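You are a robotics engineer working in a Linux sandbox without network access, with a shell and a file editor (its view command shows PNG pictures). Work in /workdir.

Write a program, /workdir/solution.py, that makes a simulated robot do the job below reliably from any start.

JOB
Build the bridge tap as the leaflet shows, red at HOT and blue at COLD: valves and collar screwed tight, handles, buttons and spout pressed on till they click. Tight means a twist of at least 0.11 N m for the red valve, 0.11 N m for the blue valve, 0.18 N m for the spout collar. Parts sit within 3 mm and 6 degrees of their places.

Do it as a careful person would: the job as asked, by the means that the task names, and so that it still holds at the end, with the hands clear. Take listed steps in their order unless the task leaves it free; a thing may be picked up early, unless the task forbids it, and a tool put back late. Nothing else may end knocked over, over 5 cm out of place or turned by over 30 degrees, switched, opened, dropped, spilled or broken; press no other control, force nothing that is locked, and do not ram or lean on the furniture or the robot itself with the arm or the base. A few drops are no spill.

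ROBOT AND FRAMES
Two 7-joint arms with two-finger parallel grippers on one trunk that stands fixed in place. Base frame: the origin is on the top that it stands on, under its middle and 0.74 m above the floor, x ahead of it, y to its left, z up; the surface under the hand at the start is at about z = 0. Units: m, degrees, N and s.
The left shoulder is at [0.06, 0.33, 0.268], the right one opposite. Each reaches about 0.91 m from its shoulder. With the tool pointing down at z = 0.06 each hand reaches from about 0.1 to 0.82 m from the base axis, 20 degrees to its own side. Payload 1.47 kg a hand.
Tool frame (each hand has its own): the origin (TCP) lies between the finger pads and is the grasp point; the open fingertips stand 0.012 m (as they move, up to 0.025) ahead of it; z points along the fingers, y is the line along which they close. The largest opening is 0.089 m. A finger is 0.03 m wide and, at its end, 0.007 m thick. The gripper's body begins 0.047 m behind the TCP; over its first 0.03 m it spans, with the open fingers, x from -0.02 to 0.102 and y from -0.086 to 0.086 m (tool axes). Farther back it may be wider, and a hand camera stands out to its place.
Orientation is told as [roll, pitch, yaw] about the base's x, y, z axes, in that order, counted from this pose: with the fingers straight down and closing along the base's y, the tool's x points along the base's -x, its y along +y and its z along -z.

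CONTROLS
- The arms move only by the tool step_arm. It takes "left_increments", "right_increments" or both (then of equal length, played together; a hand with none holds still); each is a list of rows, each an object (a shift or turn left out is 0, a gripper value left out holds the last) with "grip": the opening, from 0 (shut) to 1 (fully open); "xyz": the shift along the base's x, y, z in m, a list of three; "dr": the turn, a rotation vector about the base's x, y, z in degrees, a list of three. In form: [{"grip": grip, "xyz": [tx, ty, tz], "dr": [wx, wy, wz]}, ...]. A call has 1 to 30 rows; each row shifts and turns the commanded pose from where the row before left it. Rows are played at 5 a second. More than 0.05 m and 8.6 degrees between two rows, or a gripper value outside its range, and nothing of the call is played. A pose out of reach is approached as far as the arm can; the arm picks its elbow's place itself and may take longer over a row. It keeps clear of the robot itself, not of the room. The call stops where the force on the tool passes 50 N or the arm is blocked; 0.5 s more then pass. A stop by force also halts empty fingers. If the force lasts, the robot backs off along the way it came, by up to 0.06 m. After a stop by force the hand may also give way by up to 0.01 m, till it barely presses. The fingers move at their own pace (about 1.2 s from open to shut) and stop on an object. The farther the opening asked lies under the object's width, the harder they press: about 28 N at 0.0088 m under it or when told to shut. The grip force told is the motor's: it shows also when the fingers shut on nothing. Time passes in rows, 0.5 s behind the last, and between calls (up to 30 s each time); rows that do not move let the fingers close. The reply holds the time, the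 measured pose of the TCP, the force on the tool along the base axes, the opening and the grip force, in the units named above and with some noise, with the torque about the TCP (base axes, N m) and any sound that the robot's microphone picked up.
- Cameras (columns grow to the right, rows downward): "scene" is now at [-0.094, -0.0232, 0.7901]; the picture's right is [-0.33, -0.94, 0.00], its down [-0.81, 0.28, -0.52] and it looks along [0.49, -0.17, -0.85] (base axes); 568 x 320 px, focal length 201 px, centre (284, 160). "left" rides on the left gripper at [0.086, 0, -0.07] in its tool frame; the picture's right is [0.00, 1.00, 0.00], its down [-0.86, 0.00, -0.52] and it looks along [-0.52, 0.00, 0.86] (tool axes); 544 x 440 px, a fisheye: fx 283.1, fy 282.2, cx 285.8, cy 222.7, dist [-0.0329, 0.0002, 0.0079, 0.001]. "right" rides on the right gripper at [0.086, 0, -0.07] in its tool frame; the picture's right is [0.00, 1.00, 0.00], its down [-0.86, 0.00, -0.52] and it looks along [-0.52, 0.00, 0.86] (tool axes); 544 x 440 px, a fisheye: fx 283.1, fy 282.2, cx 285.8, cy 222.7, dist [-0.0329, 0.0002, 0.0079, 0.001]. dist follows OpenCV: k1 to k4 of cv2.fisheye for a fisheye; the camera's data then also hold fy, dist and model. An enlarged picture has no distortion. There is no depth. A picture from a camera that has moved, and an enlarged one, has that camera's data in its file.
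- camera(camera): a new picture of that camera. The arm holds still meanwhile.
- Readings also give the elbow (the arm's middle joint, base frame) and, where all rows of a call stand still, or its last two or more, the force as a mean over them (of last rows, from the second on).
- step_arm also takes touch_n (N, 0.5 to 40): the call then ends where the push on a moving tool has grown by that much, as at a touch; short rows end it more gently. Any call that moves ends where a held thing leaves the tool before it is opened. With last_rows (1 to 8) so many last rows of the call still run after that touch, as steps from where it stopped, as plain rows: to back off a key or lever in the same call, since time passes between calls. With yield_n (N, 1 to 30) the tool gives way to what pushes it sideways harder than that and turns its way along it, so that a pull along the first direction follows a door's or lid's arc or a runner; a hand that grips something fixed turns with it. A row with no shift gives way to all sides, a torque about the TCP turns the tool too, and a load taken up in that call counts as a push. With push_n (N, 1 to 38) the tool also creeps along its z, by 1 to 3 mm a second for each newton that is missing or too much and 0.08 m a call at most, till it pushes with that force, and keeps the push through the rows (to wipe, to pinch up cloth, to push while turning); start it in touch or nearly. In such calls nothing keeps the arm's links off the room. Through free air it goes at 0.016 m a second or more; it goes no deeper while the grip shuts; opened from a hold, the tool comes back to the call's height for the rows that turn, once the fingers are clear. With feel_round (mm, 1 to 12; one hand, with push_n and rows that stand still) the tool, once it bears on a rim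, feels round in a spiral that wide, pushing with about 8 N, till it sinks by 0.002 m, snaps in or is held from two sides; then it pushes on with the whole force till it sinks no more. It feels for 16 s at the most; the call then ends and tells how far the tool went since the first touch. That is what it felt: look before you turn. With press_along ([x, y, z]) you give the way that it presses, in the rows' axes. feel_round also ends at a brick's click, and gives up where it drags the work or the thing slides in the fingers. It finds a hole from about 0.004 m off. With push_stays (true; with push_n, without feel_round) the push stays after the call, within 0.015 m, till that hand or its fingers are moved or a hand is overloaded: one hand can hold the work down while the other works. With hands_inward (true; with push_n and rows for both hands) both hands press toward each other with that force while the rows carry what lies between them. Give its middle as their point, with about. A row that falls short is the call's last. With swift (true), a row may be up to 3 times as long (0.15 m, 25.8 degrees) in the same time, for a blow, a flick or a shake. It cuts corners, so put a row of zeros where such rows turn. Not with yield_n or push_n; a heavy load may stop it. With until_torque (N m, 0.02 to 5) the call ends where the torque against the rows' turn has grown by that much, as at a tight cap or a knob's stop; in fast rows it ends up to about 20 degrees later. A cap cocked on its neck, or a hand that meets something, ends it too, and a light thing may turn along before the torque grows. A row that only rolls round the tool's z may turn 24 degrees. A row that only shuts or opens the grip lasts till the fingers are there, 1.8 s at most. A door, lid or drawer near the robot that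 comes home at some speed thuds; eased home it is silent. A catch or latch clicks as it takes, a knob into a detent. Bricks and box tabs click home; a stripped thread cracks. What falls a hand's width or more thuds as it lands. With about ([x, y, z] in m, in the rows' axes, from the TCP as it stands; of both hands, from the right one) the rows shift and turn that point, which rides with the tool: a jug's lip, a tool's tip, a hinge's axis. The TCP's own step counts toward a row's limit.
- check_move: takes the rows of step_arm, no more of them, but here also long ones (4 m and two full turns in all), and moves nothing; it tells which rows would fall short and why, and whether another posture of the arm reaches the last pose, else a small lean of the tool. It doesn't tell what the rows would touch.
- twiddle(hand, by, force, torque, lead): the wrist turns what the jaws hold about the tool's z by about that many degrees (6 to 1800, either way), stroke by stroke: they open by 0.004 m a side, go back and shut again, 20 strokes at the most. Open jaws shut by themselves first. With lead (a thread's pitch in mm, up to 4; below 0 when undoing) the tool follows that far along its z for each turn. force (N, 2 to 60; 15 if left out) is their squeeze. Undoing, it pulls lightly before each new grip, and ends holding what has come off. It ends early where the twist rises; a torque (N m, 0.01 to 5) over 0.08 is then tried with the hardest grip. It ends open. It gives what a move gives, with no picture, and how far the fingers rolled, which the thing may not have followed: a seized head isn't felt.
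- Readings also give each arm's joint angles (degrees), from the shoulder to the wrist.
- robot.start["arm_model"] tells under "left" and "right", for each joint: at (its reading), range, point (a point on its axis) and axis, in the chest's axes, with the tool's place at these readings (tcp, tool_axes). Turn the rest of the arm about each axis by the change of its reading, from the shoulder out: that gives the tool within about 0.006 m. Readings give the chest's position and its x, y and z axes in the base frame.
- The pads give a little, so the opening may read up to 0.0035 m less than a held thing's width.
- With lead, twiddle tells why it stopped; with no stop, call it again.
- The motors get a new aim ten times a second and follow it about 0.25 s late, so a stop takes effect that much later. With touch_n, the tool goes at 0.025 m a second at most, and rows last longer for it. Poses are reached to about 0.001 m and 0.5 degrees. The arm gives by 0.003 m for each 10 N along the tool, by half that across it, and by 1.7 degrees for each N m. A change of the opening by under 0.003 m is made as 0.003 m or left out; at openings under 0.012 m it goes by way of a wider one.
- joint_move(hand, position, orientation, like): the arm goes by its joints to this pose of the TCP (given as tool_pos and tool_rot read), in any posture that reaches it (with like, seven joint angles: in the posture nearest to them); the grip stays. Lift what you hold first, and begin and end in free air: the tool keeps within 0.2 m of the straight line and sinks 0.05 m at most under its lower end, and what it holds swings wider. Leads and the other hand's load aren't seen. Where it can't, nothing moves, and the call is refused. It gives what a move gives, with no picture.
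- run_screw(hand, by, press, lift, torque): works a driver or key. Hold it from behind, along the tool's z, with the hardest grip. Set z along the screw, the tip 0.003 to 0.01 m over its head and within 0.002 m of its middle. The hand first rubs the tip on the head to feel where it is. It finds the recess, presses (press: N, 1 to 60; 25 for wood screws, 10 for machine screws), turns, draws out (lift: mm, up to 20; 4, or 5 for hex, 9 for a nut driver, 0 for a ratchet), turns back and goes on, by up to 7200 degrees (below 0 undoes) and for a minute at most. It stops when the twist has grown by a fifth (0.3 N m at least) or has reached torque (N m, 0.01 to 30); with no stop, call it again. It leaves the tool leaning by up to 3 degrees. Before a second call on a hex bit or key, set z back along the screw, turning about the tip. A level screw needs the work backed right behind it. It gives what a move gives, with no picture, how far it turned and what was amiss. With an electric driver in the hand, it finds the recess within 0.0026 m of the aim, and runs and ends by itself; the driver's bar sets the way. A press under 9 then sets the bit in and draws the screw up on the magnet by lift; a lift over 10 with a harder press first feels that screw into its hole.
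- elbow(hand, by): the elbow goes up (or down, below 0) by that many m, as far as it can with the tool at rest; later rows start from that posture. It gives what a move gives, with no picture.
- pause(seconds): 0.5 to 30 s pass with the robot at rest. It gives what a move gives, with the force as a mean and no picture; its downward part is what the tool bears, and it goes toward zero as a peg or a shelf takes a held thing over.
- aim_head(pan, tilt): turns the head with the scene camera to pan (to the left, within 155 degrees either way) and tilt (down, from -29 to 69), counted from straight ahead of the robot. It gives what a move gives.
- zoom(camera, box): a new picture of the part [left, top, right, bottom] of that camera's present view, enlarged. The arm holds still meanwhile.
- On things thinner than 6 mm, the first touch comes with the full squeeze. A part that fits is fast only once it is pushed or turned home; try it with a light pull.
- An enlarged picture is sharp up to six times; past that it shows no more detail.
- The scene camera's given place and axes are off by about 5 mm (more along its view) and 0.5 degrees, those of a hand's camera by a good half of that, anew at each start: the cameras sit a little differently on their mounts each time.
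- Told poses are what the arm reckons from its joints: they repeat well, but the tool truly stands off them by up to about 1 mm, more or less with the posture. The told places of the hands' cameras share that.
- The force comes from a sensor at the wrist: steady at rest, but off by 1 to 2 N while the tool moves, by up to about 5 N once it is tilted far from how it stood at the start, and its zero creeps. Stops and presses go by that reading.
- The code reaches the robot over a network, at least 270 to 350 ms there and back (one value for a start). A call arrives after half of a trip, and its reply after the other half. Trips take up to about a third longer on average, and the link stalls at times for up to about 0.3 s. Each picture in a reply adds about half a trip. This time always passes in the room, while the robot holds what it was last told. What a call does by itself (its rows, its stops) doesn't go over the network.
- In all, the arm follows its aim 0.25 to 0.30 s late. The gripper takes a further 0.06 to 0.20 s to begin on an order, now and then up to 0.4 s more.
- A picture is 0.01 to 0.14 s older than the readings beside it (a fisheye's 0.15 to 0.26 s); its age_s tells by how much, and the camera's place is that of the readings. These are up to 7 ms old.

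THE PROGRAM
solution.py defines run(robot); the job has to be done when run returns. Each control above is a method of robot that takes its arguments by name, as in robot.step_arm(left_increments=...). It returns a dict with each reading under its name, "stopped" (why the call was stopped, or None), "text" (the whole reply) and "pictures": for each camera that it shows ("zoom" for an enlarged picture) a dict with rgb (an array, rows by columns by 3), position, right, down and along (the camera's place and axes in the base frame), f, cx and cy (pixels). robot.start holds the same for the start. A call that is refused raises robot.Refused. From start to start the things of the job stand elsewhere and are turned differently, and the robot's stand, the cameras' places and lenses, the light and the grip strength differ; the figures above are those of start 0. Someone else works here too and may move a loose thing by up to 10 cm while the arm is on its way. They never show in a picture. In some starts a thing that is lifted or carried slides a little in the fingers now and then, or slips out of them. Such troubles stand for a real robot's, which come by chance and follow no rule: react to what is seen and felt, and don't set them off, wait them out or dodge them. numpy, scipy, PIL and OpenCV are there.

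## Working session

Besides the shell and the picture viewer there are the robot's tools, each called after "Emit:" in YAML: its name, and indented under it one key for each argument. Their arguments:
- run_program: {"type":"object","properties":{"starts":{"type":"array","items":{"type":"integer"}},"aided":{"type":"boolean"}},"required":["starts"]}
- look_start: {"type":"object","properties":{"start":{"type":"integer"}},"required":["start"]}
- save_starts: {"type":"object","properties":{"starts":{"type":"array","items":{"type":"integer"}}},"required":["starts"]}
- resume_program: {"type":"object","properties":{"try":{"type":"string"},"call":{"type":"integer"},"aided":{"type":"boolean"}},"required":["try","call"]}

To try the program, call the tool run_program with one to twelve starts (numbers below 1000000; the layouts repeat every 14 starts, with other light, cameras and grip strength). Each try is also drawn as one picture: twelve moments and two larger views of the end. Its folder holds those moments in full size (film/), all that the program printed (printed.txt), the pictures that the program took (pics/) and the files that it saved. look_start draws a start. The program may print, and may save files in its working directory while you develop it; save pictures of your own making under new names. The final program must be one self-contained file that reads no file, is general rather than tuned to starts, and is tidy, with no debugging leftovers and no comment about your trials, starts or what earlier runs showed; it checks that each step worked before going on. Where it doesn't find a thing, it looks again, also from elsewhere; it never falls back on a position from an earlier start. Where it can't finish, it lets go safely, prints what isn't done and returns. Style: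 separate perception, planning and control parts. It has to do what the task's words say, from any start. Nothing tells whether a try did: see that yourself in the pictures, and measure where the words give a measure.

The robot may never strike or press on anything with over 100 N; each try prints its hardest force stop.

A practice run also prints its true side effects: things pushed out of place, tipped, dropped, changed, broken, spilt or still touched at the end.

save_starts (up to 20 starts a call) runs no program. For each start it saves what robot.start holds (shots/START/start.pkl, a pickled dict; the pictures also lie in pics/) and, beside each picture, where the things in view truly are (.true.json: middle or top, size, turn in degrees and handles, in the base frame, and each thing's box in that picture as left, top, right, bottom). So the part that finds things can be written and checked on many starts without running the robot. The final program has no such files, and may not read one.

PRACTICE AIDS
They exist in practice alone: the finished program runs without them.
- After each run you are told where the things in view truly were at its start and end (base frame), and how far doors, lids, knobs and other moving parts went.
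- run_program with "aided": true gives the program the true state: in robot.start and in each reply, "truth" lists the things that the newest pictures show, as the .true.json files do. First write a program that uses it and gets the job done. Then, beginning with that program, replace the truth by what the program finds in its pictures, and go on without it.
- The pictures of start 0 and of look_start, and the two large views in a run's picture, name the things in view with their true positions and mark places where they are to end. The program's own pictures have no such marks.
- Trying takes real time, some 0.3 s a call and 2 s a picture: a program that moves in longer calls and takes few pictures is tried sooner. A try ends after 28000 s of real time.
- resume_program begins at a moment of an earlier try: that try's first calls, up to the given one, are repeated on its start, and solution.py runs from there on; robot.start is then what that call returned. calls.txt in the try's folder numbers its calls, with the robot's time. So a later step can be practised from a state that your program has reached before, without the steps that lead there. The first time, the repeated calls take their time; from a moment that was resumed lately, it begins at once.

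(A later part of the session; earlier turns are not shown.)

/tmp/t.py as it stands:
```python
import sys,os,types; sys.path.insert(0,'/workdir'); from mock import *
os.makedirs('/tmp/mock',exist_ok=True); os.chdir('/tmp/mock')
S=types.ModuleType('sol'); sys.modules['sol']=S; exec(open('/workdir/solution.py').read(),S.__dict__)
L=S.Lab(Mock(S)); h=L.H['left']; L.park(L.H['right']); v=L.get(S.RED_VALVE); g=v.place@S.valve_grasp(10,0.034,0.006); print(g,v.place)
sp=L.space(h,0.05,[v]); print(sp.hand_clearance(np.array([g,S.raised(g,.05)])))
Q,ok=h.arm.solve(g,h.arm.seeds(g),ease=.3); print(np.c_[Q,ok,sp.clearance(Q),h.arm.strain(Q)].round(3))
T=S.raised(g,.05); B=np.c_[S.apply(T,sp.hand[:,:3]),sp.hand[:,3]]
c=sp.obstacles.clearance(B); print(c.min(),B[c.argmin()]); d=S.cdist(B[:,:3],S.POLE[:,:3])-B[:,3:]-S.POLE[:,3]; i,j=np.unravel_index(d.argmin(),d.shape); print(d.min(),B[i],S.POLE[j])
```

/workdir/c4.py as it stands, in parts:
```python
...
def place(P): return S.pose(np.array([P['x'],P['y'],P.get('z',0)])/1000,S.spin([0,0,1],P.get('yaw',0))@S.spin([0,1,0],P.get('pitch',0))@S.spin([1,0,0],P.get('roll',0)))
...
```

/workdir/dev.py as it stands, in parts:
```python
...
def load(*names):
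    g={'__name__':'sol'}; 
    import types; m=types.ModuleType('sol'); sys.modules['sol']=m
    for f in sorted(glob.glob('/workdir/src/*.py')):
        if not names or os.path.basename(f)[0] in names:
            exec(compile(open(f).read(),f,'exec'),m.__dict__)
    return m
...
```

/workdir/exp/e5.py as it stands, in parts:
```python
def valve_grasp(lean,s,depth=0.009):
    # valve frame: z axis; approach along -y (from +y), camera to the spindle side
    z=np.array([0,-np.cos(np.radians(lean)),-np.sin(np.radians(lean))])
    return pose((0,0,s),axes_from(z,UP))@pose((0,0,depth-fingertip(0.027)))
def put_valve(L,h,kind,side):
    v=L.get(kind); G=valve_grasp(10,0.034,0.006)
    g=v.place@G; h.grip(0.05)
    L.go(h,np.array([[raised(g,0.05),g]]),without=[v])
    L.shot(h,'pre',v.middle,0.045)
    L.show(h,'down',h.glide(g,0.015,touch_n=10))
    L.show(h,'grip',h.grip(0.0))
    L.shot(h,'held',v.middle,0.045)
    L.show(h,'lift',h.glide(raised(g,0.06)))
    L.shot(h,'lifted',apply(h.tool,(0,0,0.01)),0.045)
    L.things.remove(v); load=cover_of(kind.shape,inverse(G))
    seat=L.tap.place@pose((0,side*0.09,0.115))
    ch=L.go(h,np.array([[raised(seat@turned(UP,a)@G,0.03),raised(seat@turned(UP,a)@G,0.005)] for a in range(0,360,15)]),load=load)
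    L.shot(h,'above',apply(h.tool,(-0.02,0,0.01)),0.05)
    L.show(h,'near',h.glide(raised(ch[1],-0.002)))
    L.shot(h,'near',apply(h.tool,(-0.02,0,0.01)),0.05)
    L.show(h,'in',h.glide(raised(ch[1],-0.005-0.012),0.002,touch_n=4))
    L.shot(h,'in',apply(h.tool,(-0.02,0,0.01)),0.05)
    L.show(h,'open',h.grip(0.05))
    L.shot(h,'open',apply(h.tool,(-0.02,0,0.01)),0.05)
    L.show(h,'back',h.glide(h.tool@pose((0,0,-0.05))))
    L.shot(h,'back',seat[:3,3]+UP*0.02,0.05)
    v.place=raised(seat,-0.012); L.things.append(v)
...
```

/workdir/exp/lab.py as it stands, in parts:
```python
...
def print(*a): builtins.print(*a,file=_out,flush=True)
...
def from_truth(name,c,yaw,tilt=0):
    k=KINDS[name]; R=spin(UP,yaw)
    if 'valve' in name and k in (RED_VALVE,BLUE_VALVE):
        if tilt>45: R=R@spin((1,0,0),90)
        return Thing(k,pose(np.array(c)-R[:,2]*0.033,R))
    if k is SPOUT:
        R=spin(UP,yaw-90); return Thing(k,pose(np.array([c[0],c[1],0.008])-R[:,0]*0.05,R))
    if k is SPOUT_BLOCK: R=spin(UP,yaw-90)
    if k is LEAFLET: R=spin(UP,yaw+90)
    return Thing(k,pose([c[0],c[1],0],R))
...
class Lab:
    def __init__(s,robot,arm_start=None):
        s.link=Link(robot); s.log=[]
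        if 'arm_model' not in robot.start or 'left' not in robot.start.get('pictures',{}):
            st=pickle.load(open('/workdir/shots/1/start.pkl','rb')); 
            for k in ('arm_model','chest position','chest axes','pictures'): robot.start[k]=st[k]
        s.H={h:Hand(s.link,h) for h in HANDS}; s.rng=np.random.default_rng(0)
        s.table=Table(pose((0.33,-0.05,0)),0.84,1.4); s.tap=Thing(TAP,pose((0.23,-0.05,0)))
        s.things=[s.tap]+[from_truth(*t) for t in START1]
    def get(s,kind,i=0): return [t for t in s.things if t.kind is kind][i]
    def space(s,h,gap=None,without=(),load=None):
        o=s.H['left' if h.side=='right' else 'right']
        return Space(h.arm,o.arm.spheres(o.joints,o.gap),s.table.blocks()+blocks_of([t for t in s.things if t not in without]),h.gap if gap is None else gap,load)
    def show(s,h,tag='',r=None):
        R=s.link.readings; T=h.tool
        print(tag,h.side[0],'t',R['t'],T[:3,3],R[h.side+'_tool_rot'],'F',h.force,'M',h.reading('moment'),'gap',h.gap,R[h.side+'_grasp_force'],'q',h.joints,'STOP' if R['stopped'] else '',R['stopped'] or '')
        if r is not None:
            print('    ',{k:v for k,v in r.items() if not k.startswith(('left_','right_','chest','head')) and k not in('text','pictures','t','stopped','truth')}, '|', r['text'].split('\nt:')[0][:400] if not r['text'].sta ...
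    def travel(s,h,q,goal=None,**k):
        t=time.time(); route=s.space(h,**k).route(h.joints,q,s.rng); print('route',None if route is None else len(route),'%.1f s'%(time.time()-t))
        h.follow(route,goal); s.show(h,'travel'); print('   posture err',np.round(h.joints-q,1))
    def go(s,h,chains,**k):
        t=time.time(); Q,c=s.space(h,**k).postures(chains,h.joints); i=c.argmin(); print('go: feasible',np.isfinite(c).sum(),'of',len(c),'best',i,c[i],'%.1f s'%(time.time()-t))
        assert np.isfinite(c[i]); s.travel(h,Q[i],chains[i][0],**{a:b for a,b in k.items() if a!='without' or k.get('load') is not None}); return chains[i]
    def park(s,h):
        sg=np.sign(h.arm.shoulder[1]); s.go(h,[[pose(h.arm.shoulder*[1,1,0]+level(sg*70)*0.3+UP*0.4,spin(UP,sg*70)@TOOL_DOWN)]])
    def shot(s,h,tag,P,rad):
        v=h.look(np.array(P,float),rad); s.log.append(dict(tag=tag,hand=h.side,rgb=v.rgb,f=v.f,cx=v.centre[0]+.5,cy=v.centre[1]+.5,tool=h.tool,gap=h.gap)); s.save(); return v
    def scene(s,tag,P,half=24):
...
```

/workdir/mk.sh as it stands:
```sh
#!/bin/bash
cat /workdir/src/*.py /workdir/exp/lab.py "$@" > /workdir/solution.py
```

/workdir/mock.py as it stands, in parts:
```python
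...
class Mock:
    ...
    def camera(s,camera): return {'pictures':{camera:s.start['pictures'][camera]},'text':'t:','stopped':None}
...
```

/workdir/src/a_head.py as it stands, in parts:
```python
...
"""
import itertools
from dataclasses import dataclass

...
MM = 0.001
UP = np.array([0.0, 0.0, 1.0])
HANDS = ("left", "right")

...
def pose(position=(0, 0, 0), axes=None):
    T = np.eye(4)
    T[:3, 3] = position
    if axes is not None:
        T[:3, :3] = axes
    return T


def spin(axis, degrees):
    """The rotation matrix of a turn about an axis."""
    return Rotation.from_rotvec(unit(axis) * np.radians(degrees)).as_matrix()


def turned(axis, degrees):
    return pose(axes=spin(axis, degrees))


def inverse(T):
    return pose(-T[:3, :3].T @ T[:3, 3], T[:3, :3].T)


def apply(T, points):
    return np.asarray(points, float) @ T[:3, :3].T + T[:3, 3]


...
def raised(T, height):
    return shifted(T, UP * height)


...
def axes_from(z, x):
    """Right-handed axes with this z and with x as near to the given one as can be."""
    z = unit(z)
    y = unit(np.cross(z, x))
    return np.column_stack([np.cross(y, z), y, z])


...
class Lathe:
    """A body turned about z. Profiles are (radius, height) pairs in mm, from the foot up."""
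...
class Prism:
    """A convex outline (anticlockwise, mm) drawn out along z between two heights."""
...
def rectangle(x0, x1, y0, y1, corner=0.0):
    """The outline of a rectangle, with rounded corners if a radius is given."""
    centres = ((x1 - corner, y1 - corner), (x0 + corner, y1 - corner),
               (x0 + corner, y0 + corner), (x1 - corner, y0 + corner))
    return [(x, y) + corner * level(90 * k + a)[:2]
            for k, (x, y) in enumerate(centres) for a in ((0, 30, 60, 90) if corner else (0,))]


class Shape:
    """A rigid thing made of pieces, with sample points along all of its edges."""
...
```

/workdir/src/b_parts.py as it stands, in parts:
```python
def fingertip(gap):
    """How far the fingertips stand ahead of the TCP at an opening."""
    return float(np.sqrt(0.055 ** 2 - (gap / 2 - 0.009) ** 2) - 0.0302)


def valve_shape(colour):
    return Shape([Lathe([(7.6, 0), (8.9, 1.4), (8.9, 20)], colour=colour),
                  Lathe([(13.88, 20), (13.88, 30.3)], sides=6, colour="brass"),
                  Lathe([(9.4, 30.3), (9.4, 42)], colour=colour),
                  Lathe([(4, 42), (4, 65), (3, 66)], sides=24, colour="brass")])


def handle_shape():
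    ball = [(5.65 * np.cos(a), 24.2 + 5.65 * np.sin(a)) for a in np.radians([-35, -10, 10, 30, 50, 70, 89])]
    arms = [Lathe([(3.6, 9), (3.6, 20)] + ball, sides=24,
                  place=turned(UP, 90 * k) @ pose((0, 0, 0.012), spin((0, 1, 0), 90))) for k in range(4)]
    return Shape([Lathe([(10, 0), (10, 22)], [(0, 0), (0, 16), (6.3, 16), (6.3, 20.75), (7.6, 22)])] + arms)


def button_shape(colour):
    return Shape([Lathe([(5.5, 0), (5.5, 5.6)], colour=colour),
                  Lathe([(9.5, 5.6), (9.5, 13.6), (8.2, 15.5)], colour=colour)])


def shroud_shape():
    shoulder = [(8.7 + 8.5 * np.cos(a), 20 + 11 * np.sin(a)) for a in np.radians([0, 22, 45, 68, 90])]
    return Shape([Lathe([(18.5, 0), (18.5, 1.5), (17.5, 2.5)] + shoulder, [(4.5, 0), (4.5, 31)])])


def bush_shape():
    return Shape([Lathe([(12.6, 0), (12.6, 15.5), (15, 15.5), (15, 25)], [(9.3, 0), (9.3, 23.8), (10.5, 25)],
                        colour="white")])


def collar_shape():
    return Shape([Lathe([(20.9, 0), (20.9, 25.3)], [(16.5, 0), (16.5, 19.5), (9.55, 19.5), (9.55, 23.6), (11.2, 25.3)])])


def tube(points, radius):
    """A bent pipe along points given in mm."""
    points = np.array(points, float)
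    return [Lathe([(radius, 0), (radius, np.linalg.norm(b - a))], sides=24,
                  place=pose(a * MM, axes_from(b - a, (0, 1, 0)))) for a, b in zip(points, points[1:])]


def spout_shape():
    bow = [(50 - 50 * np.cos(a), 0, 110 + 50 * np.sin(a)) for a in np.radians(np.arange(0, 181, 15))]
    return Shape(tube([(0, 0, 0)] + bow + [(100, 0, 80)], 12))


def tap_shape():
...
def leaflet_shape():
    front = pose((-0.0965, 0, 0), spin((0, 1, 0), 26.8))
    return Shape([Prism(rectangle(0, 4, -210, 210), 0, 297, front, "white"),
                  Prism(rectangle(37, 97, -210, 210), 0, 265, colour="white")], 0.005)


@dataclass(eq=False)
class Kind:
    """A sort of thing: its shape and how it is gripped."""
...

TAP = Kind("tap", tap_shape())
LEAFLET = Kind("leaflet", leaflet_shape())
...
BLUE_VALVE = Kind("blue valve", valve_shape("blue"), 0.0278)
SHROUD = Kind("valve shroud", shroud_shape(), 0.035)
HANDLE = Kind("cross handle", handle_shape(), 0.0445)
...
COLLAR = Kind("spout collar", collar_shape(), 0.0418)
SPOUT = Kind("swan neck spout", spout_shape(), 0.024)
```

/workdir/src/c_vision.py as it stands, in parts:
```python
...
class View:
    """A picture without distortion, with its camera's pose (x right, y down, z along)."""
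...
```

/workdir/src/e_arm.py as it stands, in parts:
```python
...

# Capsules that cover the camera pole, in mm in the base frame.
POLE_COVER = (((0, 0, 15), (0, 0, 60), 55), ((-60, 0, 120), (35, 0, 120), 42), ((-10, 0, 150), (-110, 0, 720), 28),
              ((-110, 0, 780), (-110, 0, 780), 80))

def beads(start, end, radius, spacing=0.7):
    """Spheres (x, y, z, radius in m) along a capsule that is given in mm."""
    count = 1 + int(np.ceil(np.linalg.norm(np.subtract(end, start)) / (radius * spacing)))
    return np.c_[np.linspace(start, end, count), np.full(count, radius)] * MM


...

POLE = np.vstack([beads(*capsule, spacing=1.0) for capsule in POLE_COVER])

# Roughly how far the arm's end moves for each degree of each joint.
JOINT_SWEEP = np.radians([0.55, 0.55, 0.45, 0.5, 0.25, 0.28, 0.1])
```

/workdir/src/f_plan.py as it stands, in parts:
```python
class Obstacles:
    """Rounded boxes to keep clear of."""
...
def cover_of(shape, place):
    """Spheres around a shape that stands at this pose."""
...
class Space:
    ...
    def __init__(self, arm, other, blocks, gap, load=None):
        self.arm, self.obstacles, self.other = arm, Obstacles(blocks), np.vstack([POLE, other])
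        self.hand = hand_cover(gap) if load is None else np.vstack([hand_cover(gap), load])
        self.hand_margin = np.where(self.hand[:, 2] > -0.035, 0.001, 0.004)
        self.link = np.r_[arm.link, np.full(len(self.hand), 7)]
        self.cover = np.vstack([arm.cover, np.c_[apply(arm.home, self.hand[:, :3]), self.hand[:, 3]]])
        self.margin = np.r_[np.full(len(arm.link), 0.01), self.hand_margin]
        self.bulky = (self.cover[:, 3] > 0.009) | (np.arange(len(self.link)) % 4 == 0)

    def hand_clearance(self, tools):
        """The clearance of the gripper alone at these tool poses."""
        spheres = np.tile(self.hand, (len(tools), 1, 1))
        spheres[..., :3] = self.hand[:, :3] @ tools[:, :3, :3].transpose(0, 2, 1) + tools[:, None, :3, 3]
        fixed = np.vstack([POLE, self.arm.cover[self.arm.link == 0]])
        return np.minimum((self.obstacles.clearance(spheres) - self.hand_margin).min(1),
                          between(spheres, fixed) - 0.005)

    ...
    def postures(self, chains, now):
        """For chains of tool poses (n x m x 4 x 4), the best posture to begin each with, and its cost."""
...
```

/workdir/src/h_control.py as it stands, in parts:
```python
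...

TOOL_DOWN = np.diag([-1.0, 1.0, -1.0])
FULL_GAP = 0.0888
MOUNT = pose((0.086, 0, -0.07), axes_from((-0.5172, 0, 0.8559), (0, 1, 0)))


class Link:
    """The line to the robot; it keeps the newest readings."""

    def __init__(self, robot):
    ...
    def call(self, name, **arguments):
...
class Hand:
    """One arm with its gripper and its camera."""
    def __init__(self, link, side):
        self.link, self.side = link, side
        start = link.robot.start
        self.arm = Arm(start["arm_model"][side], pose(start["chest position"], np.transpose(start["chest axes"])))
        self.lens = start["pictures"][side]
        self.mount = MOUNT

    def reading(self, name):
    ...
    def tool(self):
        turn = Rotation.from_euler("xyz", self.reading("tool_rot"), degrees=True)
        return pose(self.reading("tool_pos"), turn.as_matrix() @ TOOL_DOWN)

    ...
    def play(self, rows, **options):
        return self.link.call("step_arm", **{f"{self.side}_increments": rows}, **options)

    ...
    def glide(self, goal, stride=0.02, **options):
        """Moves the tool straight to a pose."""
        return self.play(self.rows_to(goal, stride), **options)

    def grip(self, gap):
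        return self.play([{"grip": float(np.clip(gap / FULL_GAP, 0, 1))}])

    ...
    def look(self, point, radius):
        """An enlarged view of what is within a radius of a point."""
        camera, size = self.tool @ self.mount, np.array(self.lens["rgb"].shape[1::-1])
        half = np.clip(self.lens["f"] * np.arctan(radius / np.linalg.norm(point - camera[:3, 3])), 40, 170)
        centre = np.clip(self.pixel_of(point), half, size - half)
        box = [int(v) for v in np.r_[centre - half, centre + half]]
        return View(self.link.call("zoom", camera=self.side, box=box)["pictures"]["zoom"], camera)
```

View /workdir/m.png

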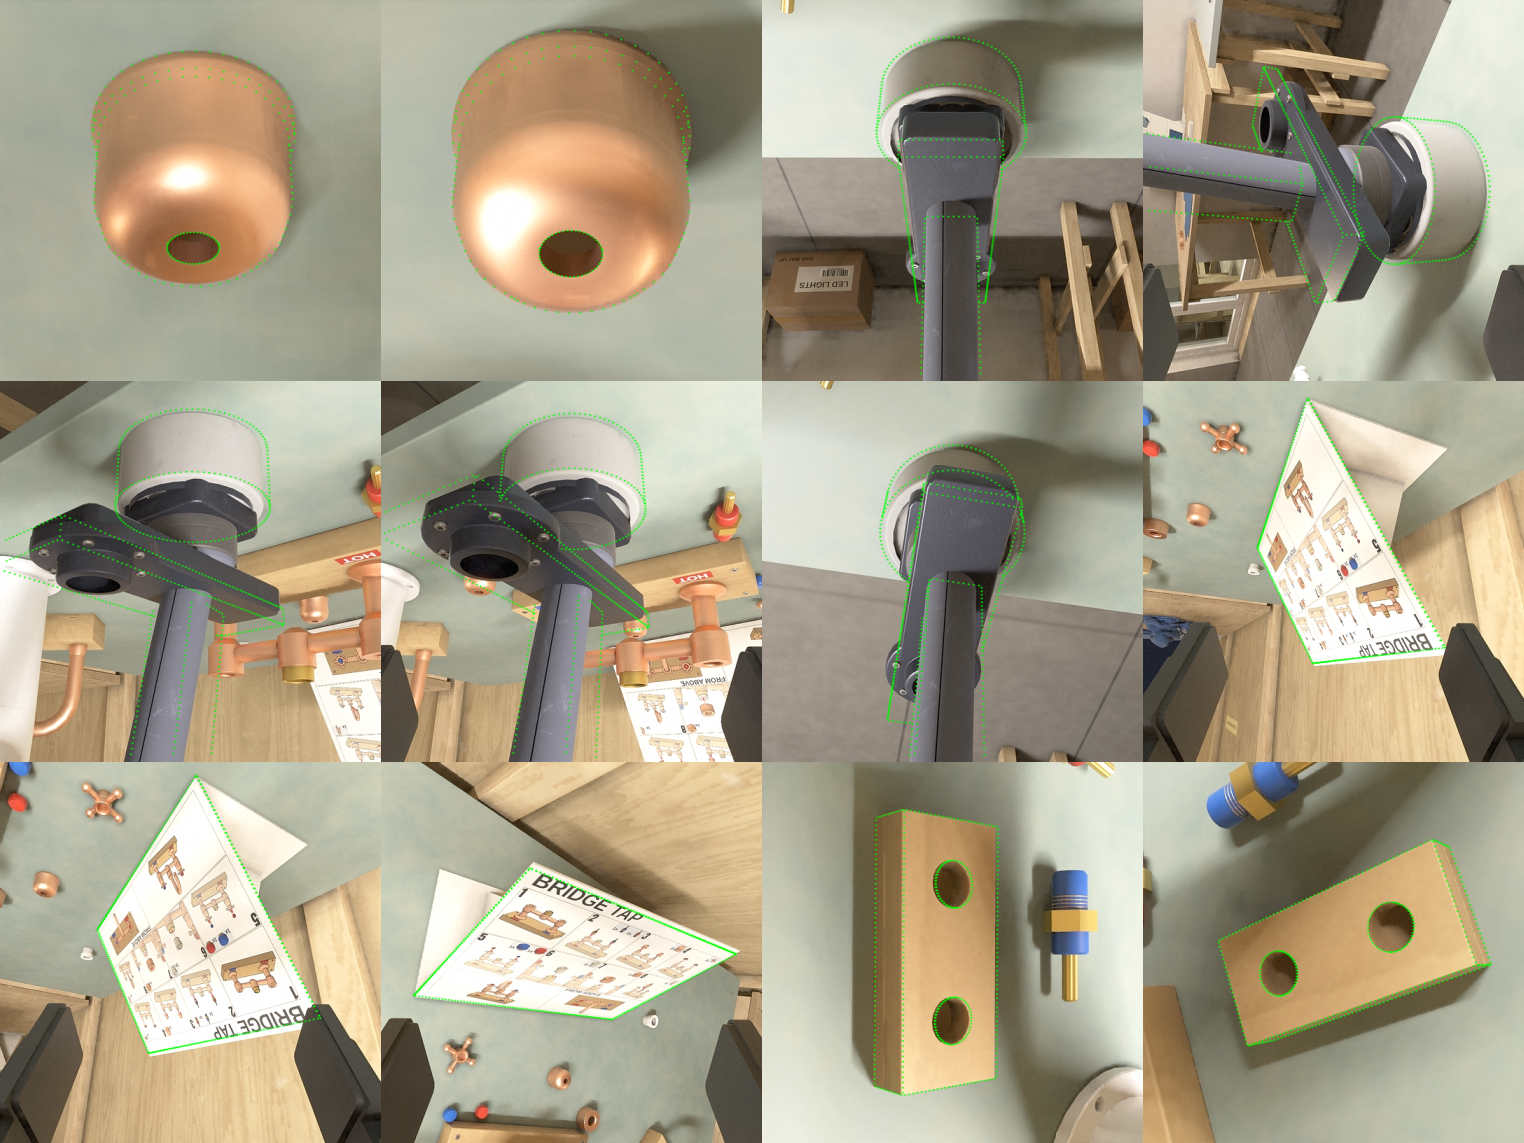

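```bash
cd /workdir && python3 - <<'E'
import re
s=open('src/e_arm.py').read()
i=s.index('# Capsules that cover the camera pole'); j=s.index('def beads')
s=s[:i].rstrip('\n')+'\n\n\n'+s[j:]
s=s.replace('''POLE = np.vstack([beads(*capsule, spacing=1.0) for capsule in POLE_COVER])

''','')
open('src/e_arm.py','w').write(s)
s=open('src/f_plan.py').read()
s=s.replace("self.arm, self.obstacles, self.other = arm, Obstacles(blocks), np.vstack([POLE, other])","self.arm, self.obstacles, self.other = arm, Obstacles(blocks + MAST.blocks), other")
s=s.replace("fixed = np.vstack([POLE, self.arm.cover[self.arm.link == 0]])","fixed = np.vstack([self.other, self.arm.cover[self.arm.link == 0]])")
open('src/f_plan.py','w').write(s)
s=open('src/b_parts.py').read()
s=s.replace('''    shoulder = [(8.7 + 8.5 * np.cos(a), 20 + 11 * np.sin(a)) for a in np.radians([0, 22, 45, 68, 90])]
    return Shape([Lathe([(18.5, 0), (18.5, 1.5), (17.5, 2.5)] + shoulder, [(4.5, 0), (4.5, 31)])])
''','''    return Shape([Lathe([(19.6, 0), (19.6, 3), (18.5, 5.5), (18.5, 20.8), (16.9, 26), (14, 29.5), (9, 31)],
                        [(4.7, 0), (4.7, 31)])])
''')
s=s.replace('''    return Shape(tube([(0, 0, 0)] + bow + [(100, 0, 80)], 12))
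''','''    return Shape([Lathe([(9, 0), (9, 34)]), Lathe([(13.5, 34), (13.5, 36), (11, 40)])]
                 + tube([(0, 0, 40)] + bow + [(100, 0, 96)], 11)
                 + [Lathe([(12, 83.6), (12, 96)], place=pose((0.1, 0, 0)))], 0.002)
''')
s=s.replace('''    front = pose((-0.0965, 0, 0), spin((0, 1, 0), 26.8))
    return Shape([Prism(rectangle(0, 4, -210, 210), 0, 297, front, "white"),
                  Prism(rectangle(37, 97, -210, 210), 0, 265, colour="white")], 0.005)
''','''    front = pose((-0.0965, 0, 0), spin((0, 1, 0), 29.7))
    return Shape([Prism(rectangle(0, 2, -210, 210), 0, 304, front, "white"),
                  Prism(rectangle(-95, 97, -210, 210), 0, 2, colour="white")], 0.005)


def mast_shape():
    """The robot's own camera mast, in the base frame."""
    lean = pose((-0.005, 0, 0.115), spin((0, 1, 0), -9.8))
    return Shape([Lathe([(54, 0), (54, 70)], colour="dark"), Lathe([(33, 70), (33, 95)], colour="dark"),
                  Prism(rectangle(-118, 71, -33, 33), 93, 119, colour="dark"),
                  Lathe([(23, 0), (23, 600)], place=lean, colour="dark"),
                  Lathe([(80, 590), (80, 740)], place=lean, colour="dark")], 0.02)
''')
s=s.replace('TAP = Kind(','MAST = mast_shape()\nTAP = Kind(')
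s=s.replace('shroud_shape(), 0.035','shroud_shape(), 0.037').replace('spout_shape(), 0.024','spout_shape(), 0.022')
open('src/b_parts.py','w').write(s)
s=open('src/h_control.py').read()
s=s.replace('''MOUNT = pose((0.086, 0, -0.07), axes_from((-0.5172, 0, 0.8559), (0, 1, 0)))
''','''MOUNT = pose((0.086, 0, -0.07), axes_from((-0.5172, 0, 0.8559), (0, 1, 0)))


def camera_pose(picture):
    return pose(picture["position"], axes_from(picture["along"], picture["right"]))
''')
s=s.replace('''        self.mount = MOUNT
''','''        self.told_mount = inverse(self.tool) @ camera_pose(self.lens)
        self.mount = self.told_mount
''')
s=s.replace('''        return View(self.link.call("zoom", camera=self.side, box=box)["pictures"]["zoom"], camera)
''','''        picture = self.link.call("zoom", camera=self.side, box=box)["pictures"]["zoom"]
        return View(picture, camera_pose(picture) @ inverse(self.told_mount) @ self.mount)
''')
open('src/h_control.py','w').write(s)
s=open('exp/lab.py').read()
s=s.replace("tool=h.tool,gap=h.gap","tool=v.camera@inverse(h.mount),mount=h.mount,gap=h.gap")
s=s.replace("""        if 'arm_model' not in robot.start or 'left' not in robot.start.get('pictures',{}):
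            st=pickle.load(open('/workdir/shots/1/start.pkl','rb')); 
            for k in ('arm_model','chest position','chest axes','pictures'): robot.start[k]=st[k]
        s.H={h:Hand(s.link,h) for h in HANDS};""","""        now=dict(robot.start); robot.start=pickle.load(open('/workdir/shots/1/start.pkl','rb')); s.link.readings=dict(robot.start)
        s.H={h:Hand(s.link,h) for h in HANDS}; s.link.readings.update(now);""")
s=s.replace("pose(np.array([c[0],c[1],0.008])-R[:,0]*0.05,R)","pose(np.array([c[0],c[1],0.006])-R[:,0]*0.053,R@spin((0,1,0),2))")
open('exp/lab.py','w').write(s)
E
./mk.sh exp/e5.py && python3 mock.py | cut -c1-200| grep -vE "^ "
```

```text
go: feasible 1 of 1 best 0 0.3733547266645185 0.0 s
route 2 0.1 s
travel r t 0.0 [ 0.1626 -0.612   0.4   ] [0.0, 0.0, -70.00000000000001] F [0. 0. 0.] M [0. 0. 0.] gap 0.0888 0.1 q [  31.3917  -70.1476  -37.3611  111.9819  -43.8223  124.4841 -121.6455]  
go: feasible 0 of 1 best 0 inf 0.0 s
Traceback (most recent call last):
  File "/workdir/mock.py", line 30, in <module>
    try: S.run(Mock(S,int(sys.argv[1]) if len(sys.argv)>1 else 1))
         ~~~~~^^^^^^^^^^^^^^^^^^^^^^^^^^^^^^^^^^^^^^^^^^^^^^^^^^^^
  File "/workdir/solution.py", line 993, in run
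    put_valve(L,l,RED_VALVE,1)
    ~~~~~~~~~^^^^^^^^^^^^^^^^^
  File "/workdir/solution.py", line 970, in put_valve
    L.go(h,np.array([[raised(g,0.05),g]]),without=[v])
    ~~~~^^^^^^^^^^^^^^^^^^^^^^^^^^^^^^^^^^^^^^^^^^^^^^
  File "/workdir/solution.py", line 943, in go
    assert np.isfinite(c[i]); s.travel(h,Q[i],chains[i][0],**{a:b for a,b in k.items() if a!='without' or k.get('load') is not None}); return chains[i]
           ~~~~~~~~~~~^^^^^^
AssertionError
```

```bash
cd /workdir && python3 - <<'E'
s=open('exp/e5.py').read()
s=s.replace("""    v=L.get(kind); G=valve_grasp(10,0.034,0.006)
    g=v.place@G; h.grip(0.05)
    L.go(h,np.array([[raised(g,0.05),g]]),without=[v])
""","""    v=L.get(kind); h.grip(0.05)
    Gs=[turned(UP,roll)@valve_grasp(lean,0.034,0.005)@turned(UP,f) for lean in (0,10) for f in (0,180) for roll in (0,)]
    g=L.go(h,np.array([[raised(v.place@G,0.05),v.place@G] for G in Gs]),without=[v])[1]; G=inverse(v.place)@g; print(G)
""")
open('exp/e5.py','w').write(s)
E
./mk.sh exp/e5.py && python3 mock.py | cut -c1-200| head -14; python3 /tmp/t.py | tail -22 | head -20
```

```text
05], [0.0444, 0.3635, 0.2954], [0.3199, 0.1463, 0.3103], [0.3199, 0.1463, 0.3103], [0.379, 0.0985, 0.2133]], 'axis': [[0.0, 0.0, -1.0], [0.7558, 0.6549, 0.0], [0.1896, -0.2188, -0.9572], [0.62, 0.7826
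lift l t 0.0 [0.112  0.0923 0.0916] [1.5902773407317584e-15, 1.2722218725854067e-14, -16.999999999999993] F [0. 0. 0.] M [0. 0. 0.] gap 0.025 0.2 q [  77.6159  -33.9153   -0.0071  171.7927   -0.004   
     {'arm_model': {'left': {'at': [49.09, -16.83, -11.17, 116.84, -3.29, 79.7, -140.99], 'range': [[-175.0, 175.0], [-116.0, 118.0], [-175.0, 175.0], [-3.0, 181.0], [-175.0, 175.0], [-95.0, 178.0], [
go: feasible 0 of 24 best 0 inf 0.0 s

 [ 0.      1.      0.      0.012 ]
 [ 0.      0.      0.      1.    ]]
[-0.0059  0.0012]
[[  72.649  -19.471    9.722  177.711  -18.983   18.167  -97.188    1.      -0.006    1.847]
 [  41.747  -27.914   61.78   175.947   41.425   22.107 -135.414    1.      -0.006    1.865]
 [ 103.435  -20.15   -30.478  175.087  -49.038   24.756  -77.606    1.      -0.006    1.436]
 [  82.725    6.292   13.908  150.629  151.201  -24.116  105.978    1.      -0.008    1.219]
 [  77.449    6.403   19.624  150.842  149.716  -24.353  107.741    1.      -0.007    1.221]
 [  71.775  -19.56    11.064  177.774  -17.661   18.051  -98.022    1.      -0.006    1.859]
 [ 106.317  -20.635  -33.878  174.838  -51.051   25.635  -76.259    1.      -0.006    1.416]
 [  97.9      6.291   -2.585  150.062  155.522  -23.522  100.811    1.      -0.009    1.341]
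 [ 138.453  -40.468  -70.937  171.629  -75.106   47.95   -61.175    1.      -0.006    1.464]
 [ 118.628    7.129  -25.577  149.311  162.617  -22.807   92.233    1.      -0.017    1.965]
 [ 116.027    6.957  -22.638  149.407  161.576  -22.894   93.497    1.      -0.016    1.845]
 [  63.087  -20.777   25.356  178.175   -2.237   17.348 -107.655    1.      -0.006    1.946]
 [  49.844  -24.054   48.53   177.337   25.361   18.873 -124.954    1.      -0.006    1.933]
 [  29.285  -46.337   81.48   172.459   68.573   38.787 -153.249    1.      -0.006    1.672]
 [  68.924  -19.892   15.564  177.959  -13.055   17.72  -100.915    1.      -0.006    1.894]
 [  31.409   13.212   70.696  154.381  129.881  -29.806  130.384    1.      -0.007    1.678]
 [ -20.937  -19.958   99.051  150.437 -152.421  -23.946   37.423    1.      -0.006    1.73 ]Traceback (most recent call last):
  File "/workdir/mock.py", line 30, in <module>
    try: S.run(Mock(S,int(sys.argv[1]) if len(sys.argv)>1 else 1))
         ~~~~~^^^^^^^^^^^^^^^^^^^^^^^^^^^^^^^^^^^^^^^^^^^^^^^^^^^^
  File "/workdir/solution.py", line 993, in run
    put_valve(L,l,RED_VALVE,1)
    ~~~~~~~~~^^^^^^^^^^^^^^^^^
  File "/workdir/solution.py", line 979, in put_valve
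    ch=L.go(h,np.array([[raised(seat@turned(UP,a)@G,0.03),raised(seat@turned(UP,a)@G,0.005)] for a in range(0,360,15)]),load=load)
  File "/workdir/solution.py", line 943, in go
    assert np.isfinite(c[i]); s.travel(h,Q[i],chains[i][0],**{a:b for a,b in k.items() if a!='without' or k.get('load') is not None}); return chains[i]
           ~~~~~~~~~~~^^^^^^
AssertionError
Traceback (most recent call last):
  File "/tmp/t.py", line 8, in <module>
    c=sp.obstacles.clearance(B); print(c.min(),B[c.argmin()]); d=S.cdist(B[:,:3],S.POLE[:,:3])-B[:,3:]-S.POLE[:,3]; i,j=np.unravel_index(d.argmin(),d.shape); print(d.min(),B[i],S.POLE[j])
                                                                                 ^^^^^^
AttributeError: module 'sol' has no attribute 'POLE'
```

```bash
cd /workdir && python3 - <<'E'
s=open('src/b_parts.py').read()
i=s.index('@dataclass(eq=False)\nclass Kind')
s=s[:i]+'''def stretch(*corners):
    """Points 1 mm apart along a line through corners given as (x, z) in mm."""
    corners = np.array([(x, 0, z) for x, z in corners], float)
    return np.vstack([np.linspace(a, b, round(np.linalg.norm(b - a)), endpoint=False)
                      for a, b in zip(corners, corners[1:])] + [corners[-1]]) * MM


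@dataclass(eq=False)
class Hold:
    """Where the fingers may take a part, in the part's frame turned by one of the azimuths.

    The pads close on a line with the given width and must cover so many of its points;
    no finger may reach below floor, where it would meet the part's seat.
    """
    width: float
    line: np.ndarray
    cover: int
    floor: float
    azimuths: tuple = tuple(range(0, 360, 15))


@dataclass(eq=False)
class Kind:
    """A sort of thing."""
    name: str
    shape: Shape
    hold: Hold = None


@dataclass(eq=False)
class Thing:
    kind: Kind
    place: np.ndarray

    @property
    def middle(self):
        return apply(self.place, self.kind.shape.middle)


MAST = mast_shape()
TAP = Kind("tap", tap_shape())
LEAFLET = Kind("leaflet", leaflet_shape())
VALVE_BLOCK = Kind("valve block", Shape([Prism(rectangle(-55, 55, -25, 25), 0, 20)], 0.003))
SPOUT_BLOCK = Kind("spout block", Shape([Prism(rectangle(-60, 60, -35, 35), 0, 40)], 0.003))
VALVE_HOLD = Hold(0.0278, stretch((0, 20.5), (0, 29.5)), 6, 0.011)
BUTTON_HOLD = Hold(0.019, stretch((0, 6.5), (0, 13.5)), 4, 0.006)
RED_VALVE = Kind("red valve", valve_shape("red"), VALVE_HOLD)
BLUE_VALVE = Kind("blue valve", valve_shape("blue"), VALVE_HOLD)
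SHROUD = Kind("valve shroud", shroud_shape(), Hold(0.037, stretch((0, 7), (0, 21)), 9, 0.005))
HANDLE = Kind("cross handle", handle_shape(), Hold(0.0455, stretch((-11, 12), (11, 12)), 23, 0.003, (45, 135, 225, 315)))
RED_BUTTON = Kind("red index button", button_shape("red"), BUTTON_HOLD)
BLUE_BUTTON = Kind("blue index button", button_shape("blue"), BUTTON_HOLD)
BUSH = Kind("nylon bush", bush_shape(), Hold(0.03, stretch((0, 16), (0, 25)), 6, 0.012))
COLLAR = Kind("spout collar", collar_shape(), Hold(0.0418, stretch((0, 1), (0, 25)), 12, 0.003))
SPOUT = Kind("swan neck spout", spout_shape(),
             Hold(0.022, stretch((0, 45), (0, 110), (3.8, 129), (14.6, 145.4), (31, 156)), 20, 0.04, (0, 180)))


'''
open('src/b_parts.py','w').write(s)
s=open('src/h_control.py').read()
s=s.replace("TOOL_DOWN = np.diag([-1.0, 1.0, -1.0])\n","")
open('src/h_control.py','w').write(s)
s=open('src/a_head.py').read()
s=s.replace('HANDS = (','TOOL_DOWN = np.diag([-1.0, 1.0, -1.0])\nHANDS = (').replace('import itertools\n','import functools\nimport itertools\n')
open('src/a_head.py','w').write(s)
E
cat > src/g_grasp.py <<'E'
HOVER = 0.05
PLAY = 0.012


@functools.lru_cache(maxsize=None)
def grasps_of(hold):
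    """Tool poses in a part's frame, their costs, and for each the number of its direction."""
    tip = fingertip(hold.width)
    anchors = hold.line[[len(hold.line) // 2]] if len(hold.line) < 40 else hold.line[12::12]
    corners = np.array([(x, 0, z) for x in (-0.0125, 0.0125) for z in (tip - 0.0038, tip - 0.036)])
    found = []
    for way, (azimuth, tilt) in enumerate(itertools.product(hold.azimuths, range(-165, 181, 15))):
        about, options = turned(UP, azimuth), []
        line = hold.line if len(hold.line) > 40 else apply(about, hold.line)
        for anchor, x, depth in itertools.product(anchors, (0, -5, 5, -10, 10), (4, 6, 8.5, 12, 16, 22)):
            G = pose(anchor, about[:3, :3] @ TOOL_DOWN @ spin((0, 1, 0), tilt)) @ pose((x * MM, 0, depth * MM - tip))
            on = apply(inverse(G), line)
            on = on[(np.abs(on[:, 0]) < 0.0135) & (on[:, 2] < tip - 0.002) & (on[:, 2] > tip - 0.036)]
            if len(on) >= hold.cover and apply(G, corners)[:, 2].min() - 0.0038 >= hold.floor:
                edge = max(0.0, on[:, 2].mean() - tip + 0.008) + 0.3 * abs(on[:, 0].mean())
                options.append((1 - min(len(on), 24) / min(len(line), 24) + 60 * edge + 0.002 * depth, way, G))
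        found += sorted(options, key=lambda option: option[0])[:6]
    costs, ways, poses = (np.array(column) for column in zip(*found))
    return poses, costs, ways


def approach(tools, height=HOVER):
    """Chains of poses that come straight down to these."""
    return np.array([[raised(T, height), raised(T, height / 2), T] for T in tools])


def picks(space, thing):
    """The grasps of a thing that leave the gripper clear, one for each direction, best first."""
    grasps, costs, ways = grasps_of(thing.kind.hold)
    tools = thing.place @ grasps
    costs = costs + 2.5 * (1 + tools[:, 2, 2]) + 8 * tools[:, 2, 1] ** 2
    index = np.flatnonzero((tools[:, 2, 2] < -0.45) & (np.abs(tools[:, 2, 1]) < 0.3))
    for height in (0, HOVER / 2, HOVER):
        room = space.hand_clearance(pose(UP * height) @ tools[index])
        costs[index] += 60 * np.maximum(0.004 - room, 0)
        index = index[room > 0]
        if len(index) == 0:
            return []
    index = index[np.argsort(costs[index])]
    index = index[np.sort(np.unique(ways[index], return_index=True)[1])]
    return [(costs[i], grasps[i]) for i in index]


E
cat > exp/e5.py <<'E'
def plan(L,v,hands,seats,height=0.035):
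    best=(np.inf,)
    for h in hands:
        gap=v.kind.hold.width+PLAY; sp=L.space(h,gap,[v]); P=picks(sp,v)[:36]
        if not P: continue
        Q,c=sp.postures(approach([v.place@G for _,G in P]),h.joints); c=c+[p[0] for p in P]
        for i in np.argsort(c)[:4]:
            if c[i]>=best[0]: break
            Q2,c2=sp.postures(approach([s@P[i][1] for s in seats],height),Q[i])
            if c[i]+c2.min()<best[0]: best=(c[i]+c2.min(),h,P[i][1],Q[i])
    print('plan',v.kind.name,best[0],best[1].side,'\n',best[2]); return best[1:]
def pick(L,v,hands,seats,squeeze=0.0,height=0.035):
    h,G,q=plan(L,v,hands,seats,height); g=v.place@G; h.grip(v.kind.hold.width+PLAY)
    L.travel(h,q,raised(g,HOVER)); h.play([{}]); L.shot(h,'pre',v.middle,0.045)
    L.show(h,'down',h.glide(g,0.015,touch_n=10))
    L.show(h,'grip',h.grip(squeeze)); G=inverse(v.place)@h.tool
    L.shot(h,'held',v.middle,0.045)
    L.show(h,'lift',h.glide(raised(g,HOVER)))
    L.shot(h,'lifted',apply(h.tool,(0,0,0.01)),0.045)
    L.things.remove(v); return h,G
def bring(L,h,v,G,seats,height=0.035):
    ch=approach([s@G for s in seats],height)
    Q,c=L.space(h,v.kind.hold.width+PLAY).postures(ch,h.joints); i=c.argmin(); print('bring',np.isfinite(c).sum(),c[i])
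    L.travel(h,Q[i],ch[i][0],load=cover_of(v.kind.shape,inverse(G))); h.play([{}]); L.show(h,'above'); return ch[i][-1],seats[i]
def put_valve(L,kind,side,hands):
    v=L.get(kind); seat=L.tap.place@pose((0,side*0.09,0.115)); seats=[raised(seat,-0.009)@turned(UP,a) for a in range(0,360,15)]
    h,G=pick(L,v,hands,seats); g,s=bring(L,h,v,G,seats)
    P=lambda: apply(h.tool@inverse(G),(0,0,0.02))
    L.shot(h,'above',P(),0.05)
    L.show(h,'near',h.glide(raised(g,0.012)))
    L.shot(h,'near',P(),0.05)
    L.show(h,'in',h.glide(g,0.002,touch_n=4))
    L.shot(h,'in',P(),0.05)
    L.show(h,'open',h.grip(0.04))
    L.shot(h,'open',P(),0.05)
    L.show(h,'back',h.glide(raised(h.tool,0.06)))
    L.shot(h,'back',seat[:3,3]+UP*0.02,0.05)
    v.place=s; L.things.append(v)
def run(robot):
    L=Lab(robot); l,r=L.H['left'],L.H['right']
    L.park(r)
    put_valve(L,RED_VALVE,1,[l])
    put_valve(L,BLUE_VALVE,-1,[l])
E
sed -i "s/k not in('text','pictures','t','stopped','truth')/k not in('text','pictures','t','stopped','truth','arm_model')/" exp/lab.py
./mk.sh exp/e5.py && time python3 mock.py > /dev/null; cut -c1-150 /tmp/mock/out.txt | grep -vE "^    "
```

```text
go: feasible 1 of 1 best 0 0.3733547266645185 0.0 s
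route 2 0.0 s
travel r t 0.0 [ 0.1626 -0.612   0.4   ] [0.0, 0.0, -70.00000000000001] F [0. 0. 0.] M [0. 0. 0.] gap 0.0888 0.1 q [  31.3917  -70.1476  -37.3611  111
   posture err [0. 0. 0. 0. 0. 0. 0.]
plan red valve 2.479347485908474 left 
 [[ 0.     -1.     -0.      0.    ]
 [ 0.2588  0.     -0.9659  0.0181]
 [ 0.9659  0.      0.2588  0.031 ]
 [ 0.      0.      0.      1.    ]]
route 2 0.0 s
travel l t 0.0 [0.1149 0.0914 0.0801] [1.4312496066585827e-14, 15.000000000000021, -16.999999999999993] F [0. 0. 0.] M [0. 0. 0.] gap 0.0398 0.2 q [  
   posture err [0. 0. 0. 0. 0. 0. 0.]
down l t 0.0 [0.1149 0.0914 0.0301] [1.4312496066585827e-14, 15.000000000000021, -16.999999999999993] F [0. 0. 0.] M [0. 0. 0.] gap 0.0398 0.2 q [  69
grip l t 0.0 [0.1149 0.0914 0.0301] [1.4312496066585827e-14, 15.000000000000021, -16.999999999999993] F [0. 0. 0.] M [0. 0. 0.] gap 0.025 0.2 q [  69.
lift l t 0.0 [0.1149 0.0914 0.0801] [1.4312496066585827e-14, 15.000000000000021, -16.999999999999993] F [0. 0. 0.] M [0. 0. 0.] gap 0.025 0.2 q [  67.
bring 4 1.1293800949119739
route 3 0.2 s
travel l t 0.0 [0.2428 0.0528 0.172 ] [-179.99999999999997, 74.99999999999999, -135.00000000000003] F [0. 0. 0.] M [0. 0. 0.] gap 0.025 0.2 q [ -26.26
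   posture err [0. 0. 0. 0. 0. 0. 0.]
above l t 0.0 [0.2428 0.0528 0.172 ] [-179.99999999999997, 74.99999999999999, -135.00000000000003] F [0. 0. 0.] M [0. 0. 0.] gap 0.025 0.2 q [ -26.266
near l t 0.0 [0.2428 0.0528 0.149 ] [-179.99999999999994, 74.99999999999999, -135.0] F [0. 0. 0.] M [0. 0. 0.] gap 0.025 0.2 q [ -24.6753   43.8032   
in l t 0.0 [0.2428 0.0528 0.137 ] [-179.99999999999997, 74.99999999999999, -135.00000000000003] F [0. 0. 0.] M [0. 0. 0.] gap 0.025 0.2 q [ -23.8709  
open l t 0.0 [0.2428 0.0528 0.137 ] [-179.99999999999997, 74.99999999999999, -135.00000000000003] F [0. 0. 0.] M [0. 0. 0.] gap 0.04 0.2 q [ -23.8709 
back l t 0.0 [0.2428 0.0528 0.197 ] [-179.99999999999997, 74.99999999999999, -135.00000000000003] F [0. 0. 0.] M [0. 0. 0.] gap 0.04 0.2 q [ -28.178  
plan blue valve 4.047445144320863 left 
 [[ 0.      1.     -0.      0.    ]
 [ 0.     -0.     -1.      0.0161]
 [-1.      0.     -0.      0.0305]
 [ 0.      0.      0.      1.    ]]
route 4 0.2 s
travel l t 0.0 [0.115  0.1895 0.0781] [-1.90833280887811e-14, 0.0, 90.99999999999999] F [0. 0. 0.] M [0. 0. 0.] gap 0.0398 0.2 q [ 131.1139  -27.9965 
   posture err [0. 0. 0. 0. 0. 0. 0.]
down l t 0.0 [0.115  0.1895 0.0281] [-1.90833280887811e-14, 0.0, 90.99999999999999] F [0. 0. 0.] M [0. 0. 0.] gap 0.0398 0.2 q [ 141.5637  -13.7763  -
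grip l t 0.0 [0.115  0.1895 0.0281] [-1.90833280887811e-14, 0.0, 90.99999999999999] F [0. 0. 0.] M [0. 0. 0.] gap 0.025 0.2 q [ 141.5637  -13.7763  -5
lift l t 0.0 [0.115  0.1895 0.0781] [-1.90833280887811e-14, 0.0, 91.00000000000001] F [0. 0. 0.] M [0. 0. 0.] gap 0.025 0.2 q [ 130.6585  -27.7478  -4
bring 3 1.1527770627145435
route 3 0.2 s
travel l t 0.0 [ 0.2455 -0.1358  0.1715] [-165.00000000000003, -89.99999999999999, 0.0] F [0. 0. 0.] M [0. 0. 0.] gap 0.025 0.2 q [ 41.546   47.8679  
   posture err [0. 0. 0. 0. 0. 0. 0.]
above l t 0.0 [ 0.2455 -0.1358  0.1715] [-165.00000000000003, -89.99999999999999, 0.0] F [0. 0. 0.] M [0. 0. 0.] gap 0.025 0.2 q [ 41.546   47.8679  -
near l t 0.0 [ 0.2455 -0.1358  0.1485] [-165.00000000000003, -89.99999999999999, 0.0] F [0. 0. 0.] M [0. 0. 0.] gap 0.025 0.2 q [ 41.6921  50.7293  -0
in l t 0.0 [ 0.2455 -0.1358  0.1365] [-165.00000000000003, -90.0, 0.0] F [0. 0. 0.] M [0. 0. 0.] gap 0.025 0.2 q [ 41.7591  52.2771  -0.988   86.7029 
open l t 0.0 [ 0.2455 -0.1358  0.1365] [-165.00000000000003, -89.99999999999999, 0.0] F [0. 0. 0.] M [0. 0. 0.] gap 0.04 0.2 q [ 41.7591  52.2771  -0.
back l t 0.0 [ 0.2455 -0.1358  0.1965] [-165.00000000000003, -89.99999999999999, 0.0] F [0. 0. 0.] M [0. 0. 0.] gap 0.04 0.2 q [ 41.3595  44.9182  -0./workdir/solution.py:1010: UserWarning: Gimbal lock detected. Setting third angle to zero since it is not possible to uniquely determine all angles.
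  h.follow(route,goal); s.show(h,'travel'); print('   posture err',np.round(h.joints-q,1))
/workdir/solution.py:885: UserWarning: Gimbal lock detected. Setting third angle to zero since it is not possible to uniquely determine all angles.
  reply = getattr(self.robot, name)(**arguments)

real	0m2.986s
user	0m2.975s
sys	0m0.132s
```

Emit:
run_program:
  starts: [1]
  aided: true

```text
start 1: the program crashed; ended at 24 s after 15 calls; force stops 0; side effects: none; picture: runs/010_start1/film.png
truly, at the start (base frame, m): valve shroud middle [0.108, -0.185, 0.016], turned 39.0 degrees; valve shroud middle [0.371, -0.097, 0.016], turned 42.0 degrees; nylon bush middle [0.535, -0.325, 0.013], turned 41.0 degrees; red valve middle [0.113, 0.092, 0.012], turned -107.0 degrees; cross handle middle [0.226, 0.371, 0.011], turned -83.0 degrees; red index button middle [0.299, 0.042, 0.008], turned -1.0 degrees; blue valve middle [0.115, 0.192, 0.012], turned -179.0 degrees; cross handle middle [0.379, 0.111, 0.011], turned 74.0 degrees; blue index button middle [0.291, 0.095, 0.008], turned -177.0 degrees; spout collar middle [0.305, -0.199, 0.013], turned 147.0 degrees; swan neck spout middle [0.219, -0.471, 0.092], turned -35.0 degrees; leaflet middle [0.573, 0.011, 0.133], turned -81.0 degrees; spout block middle [0.231, -0.453, 0.02], turned -35.0 degrees; valve block middle [0.2, 0.2, 0.01], turned -90.0 degrees
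truly, at the end (base frame, m): valve shroud middle [0.108, -0.185, 0.016], turned 39.0 degrees; valve shroud middle [0.371, -0.097, 0.016], turned 42.0 degrees; nylon bush middle [0.535, -0.325, 0.013], turned 41.0 degrees; red valve middle [0.04, 0.191, 0.014], turned 119.0 degrees; cross handle middle [0.226, 0.371, 0.011], turned -83.0 degrees; red index button middle [0.299, 0.042, 0.008], turned -1.0 degrees; blue valve middle [0.115, 0.192, 0.012], turned -179.0 degrees; cross handle middle [0.379, 0.111, 0.011], turned 74.0 degrees; blue index button middle [0.291, 0.095, 0.008], turned -177.0 degrees; spout collar middle [0.305, -0.199, 0.013], turned 147.0 degrees; swan neck spout middle [0.219, -0.471, 0.092], turned -35.0 degrees; valve block middle [0.2, 0.2, 0.01], turned -90.0 degrees; spout block middle [0.231, -0.453, 0.02], turned -35.0 degrees; leaflet middle [0.573, 0.011, 0.133], turned -81.0 degrees
Traceback (most recent call last):
  File "solution.py", line 1074, in run
    put_valve(L,RED_VALVE,1,[l])
    ~~~~~~~~~^^^^^^^^^^^^^^^^^^^
  File "solution.py", line 1059, in put_valve
    h,G=pick(L,v,hands,seats); g,s=bring(L,h,v,G,seats)
                                   ~~~~~^^^^^^^^^^^^^^^
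  File "solution.py", line 1056, in bring
    L.travel(h,Q[i],ch[i][0],load=cover_of(v.kind.shape,inverse(G))); h.play([{}]); L.show(h,'above'); return ch[i][-1],seats[i]
    ~~~~~~~~^^^^^^^^^^^^^^^^^^^^^^^^^^^^^^^^^^^^^^^^^^^^^^^^^^^^^^^^
  File "solution.py", line 1010, in travel
    h.follow(route,goal); s.show(h,'travel'); print('   posture err',np.round(h.joints-q,1))
    ~~~~~~~~^^^^^^^^^^^^
  File "solution.py", line 955, in follow
    raise Trouble(f"the {self.side} arm was stopped: {reply['stopped']}")
<run_path>.Trouble: the left arm was stopped: stopped (left hand): the held thing left the tool; the commanded pose is now the measured one
```

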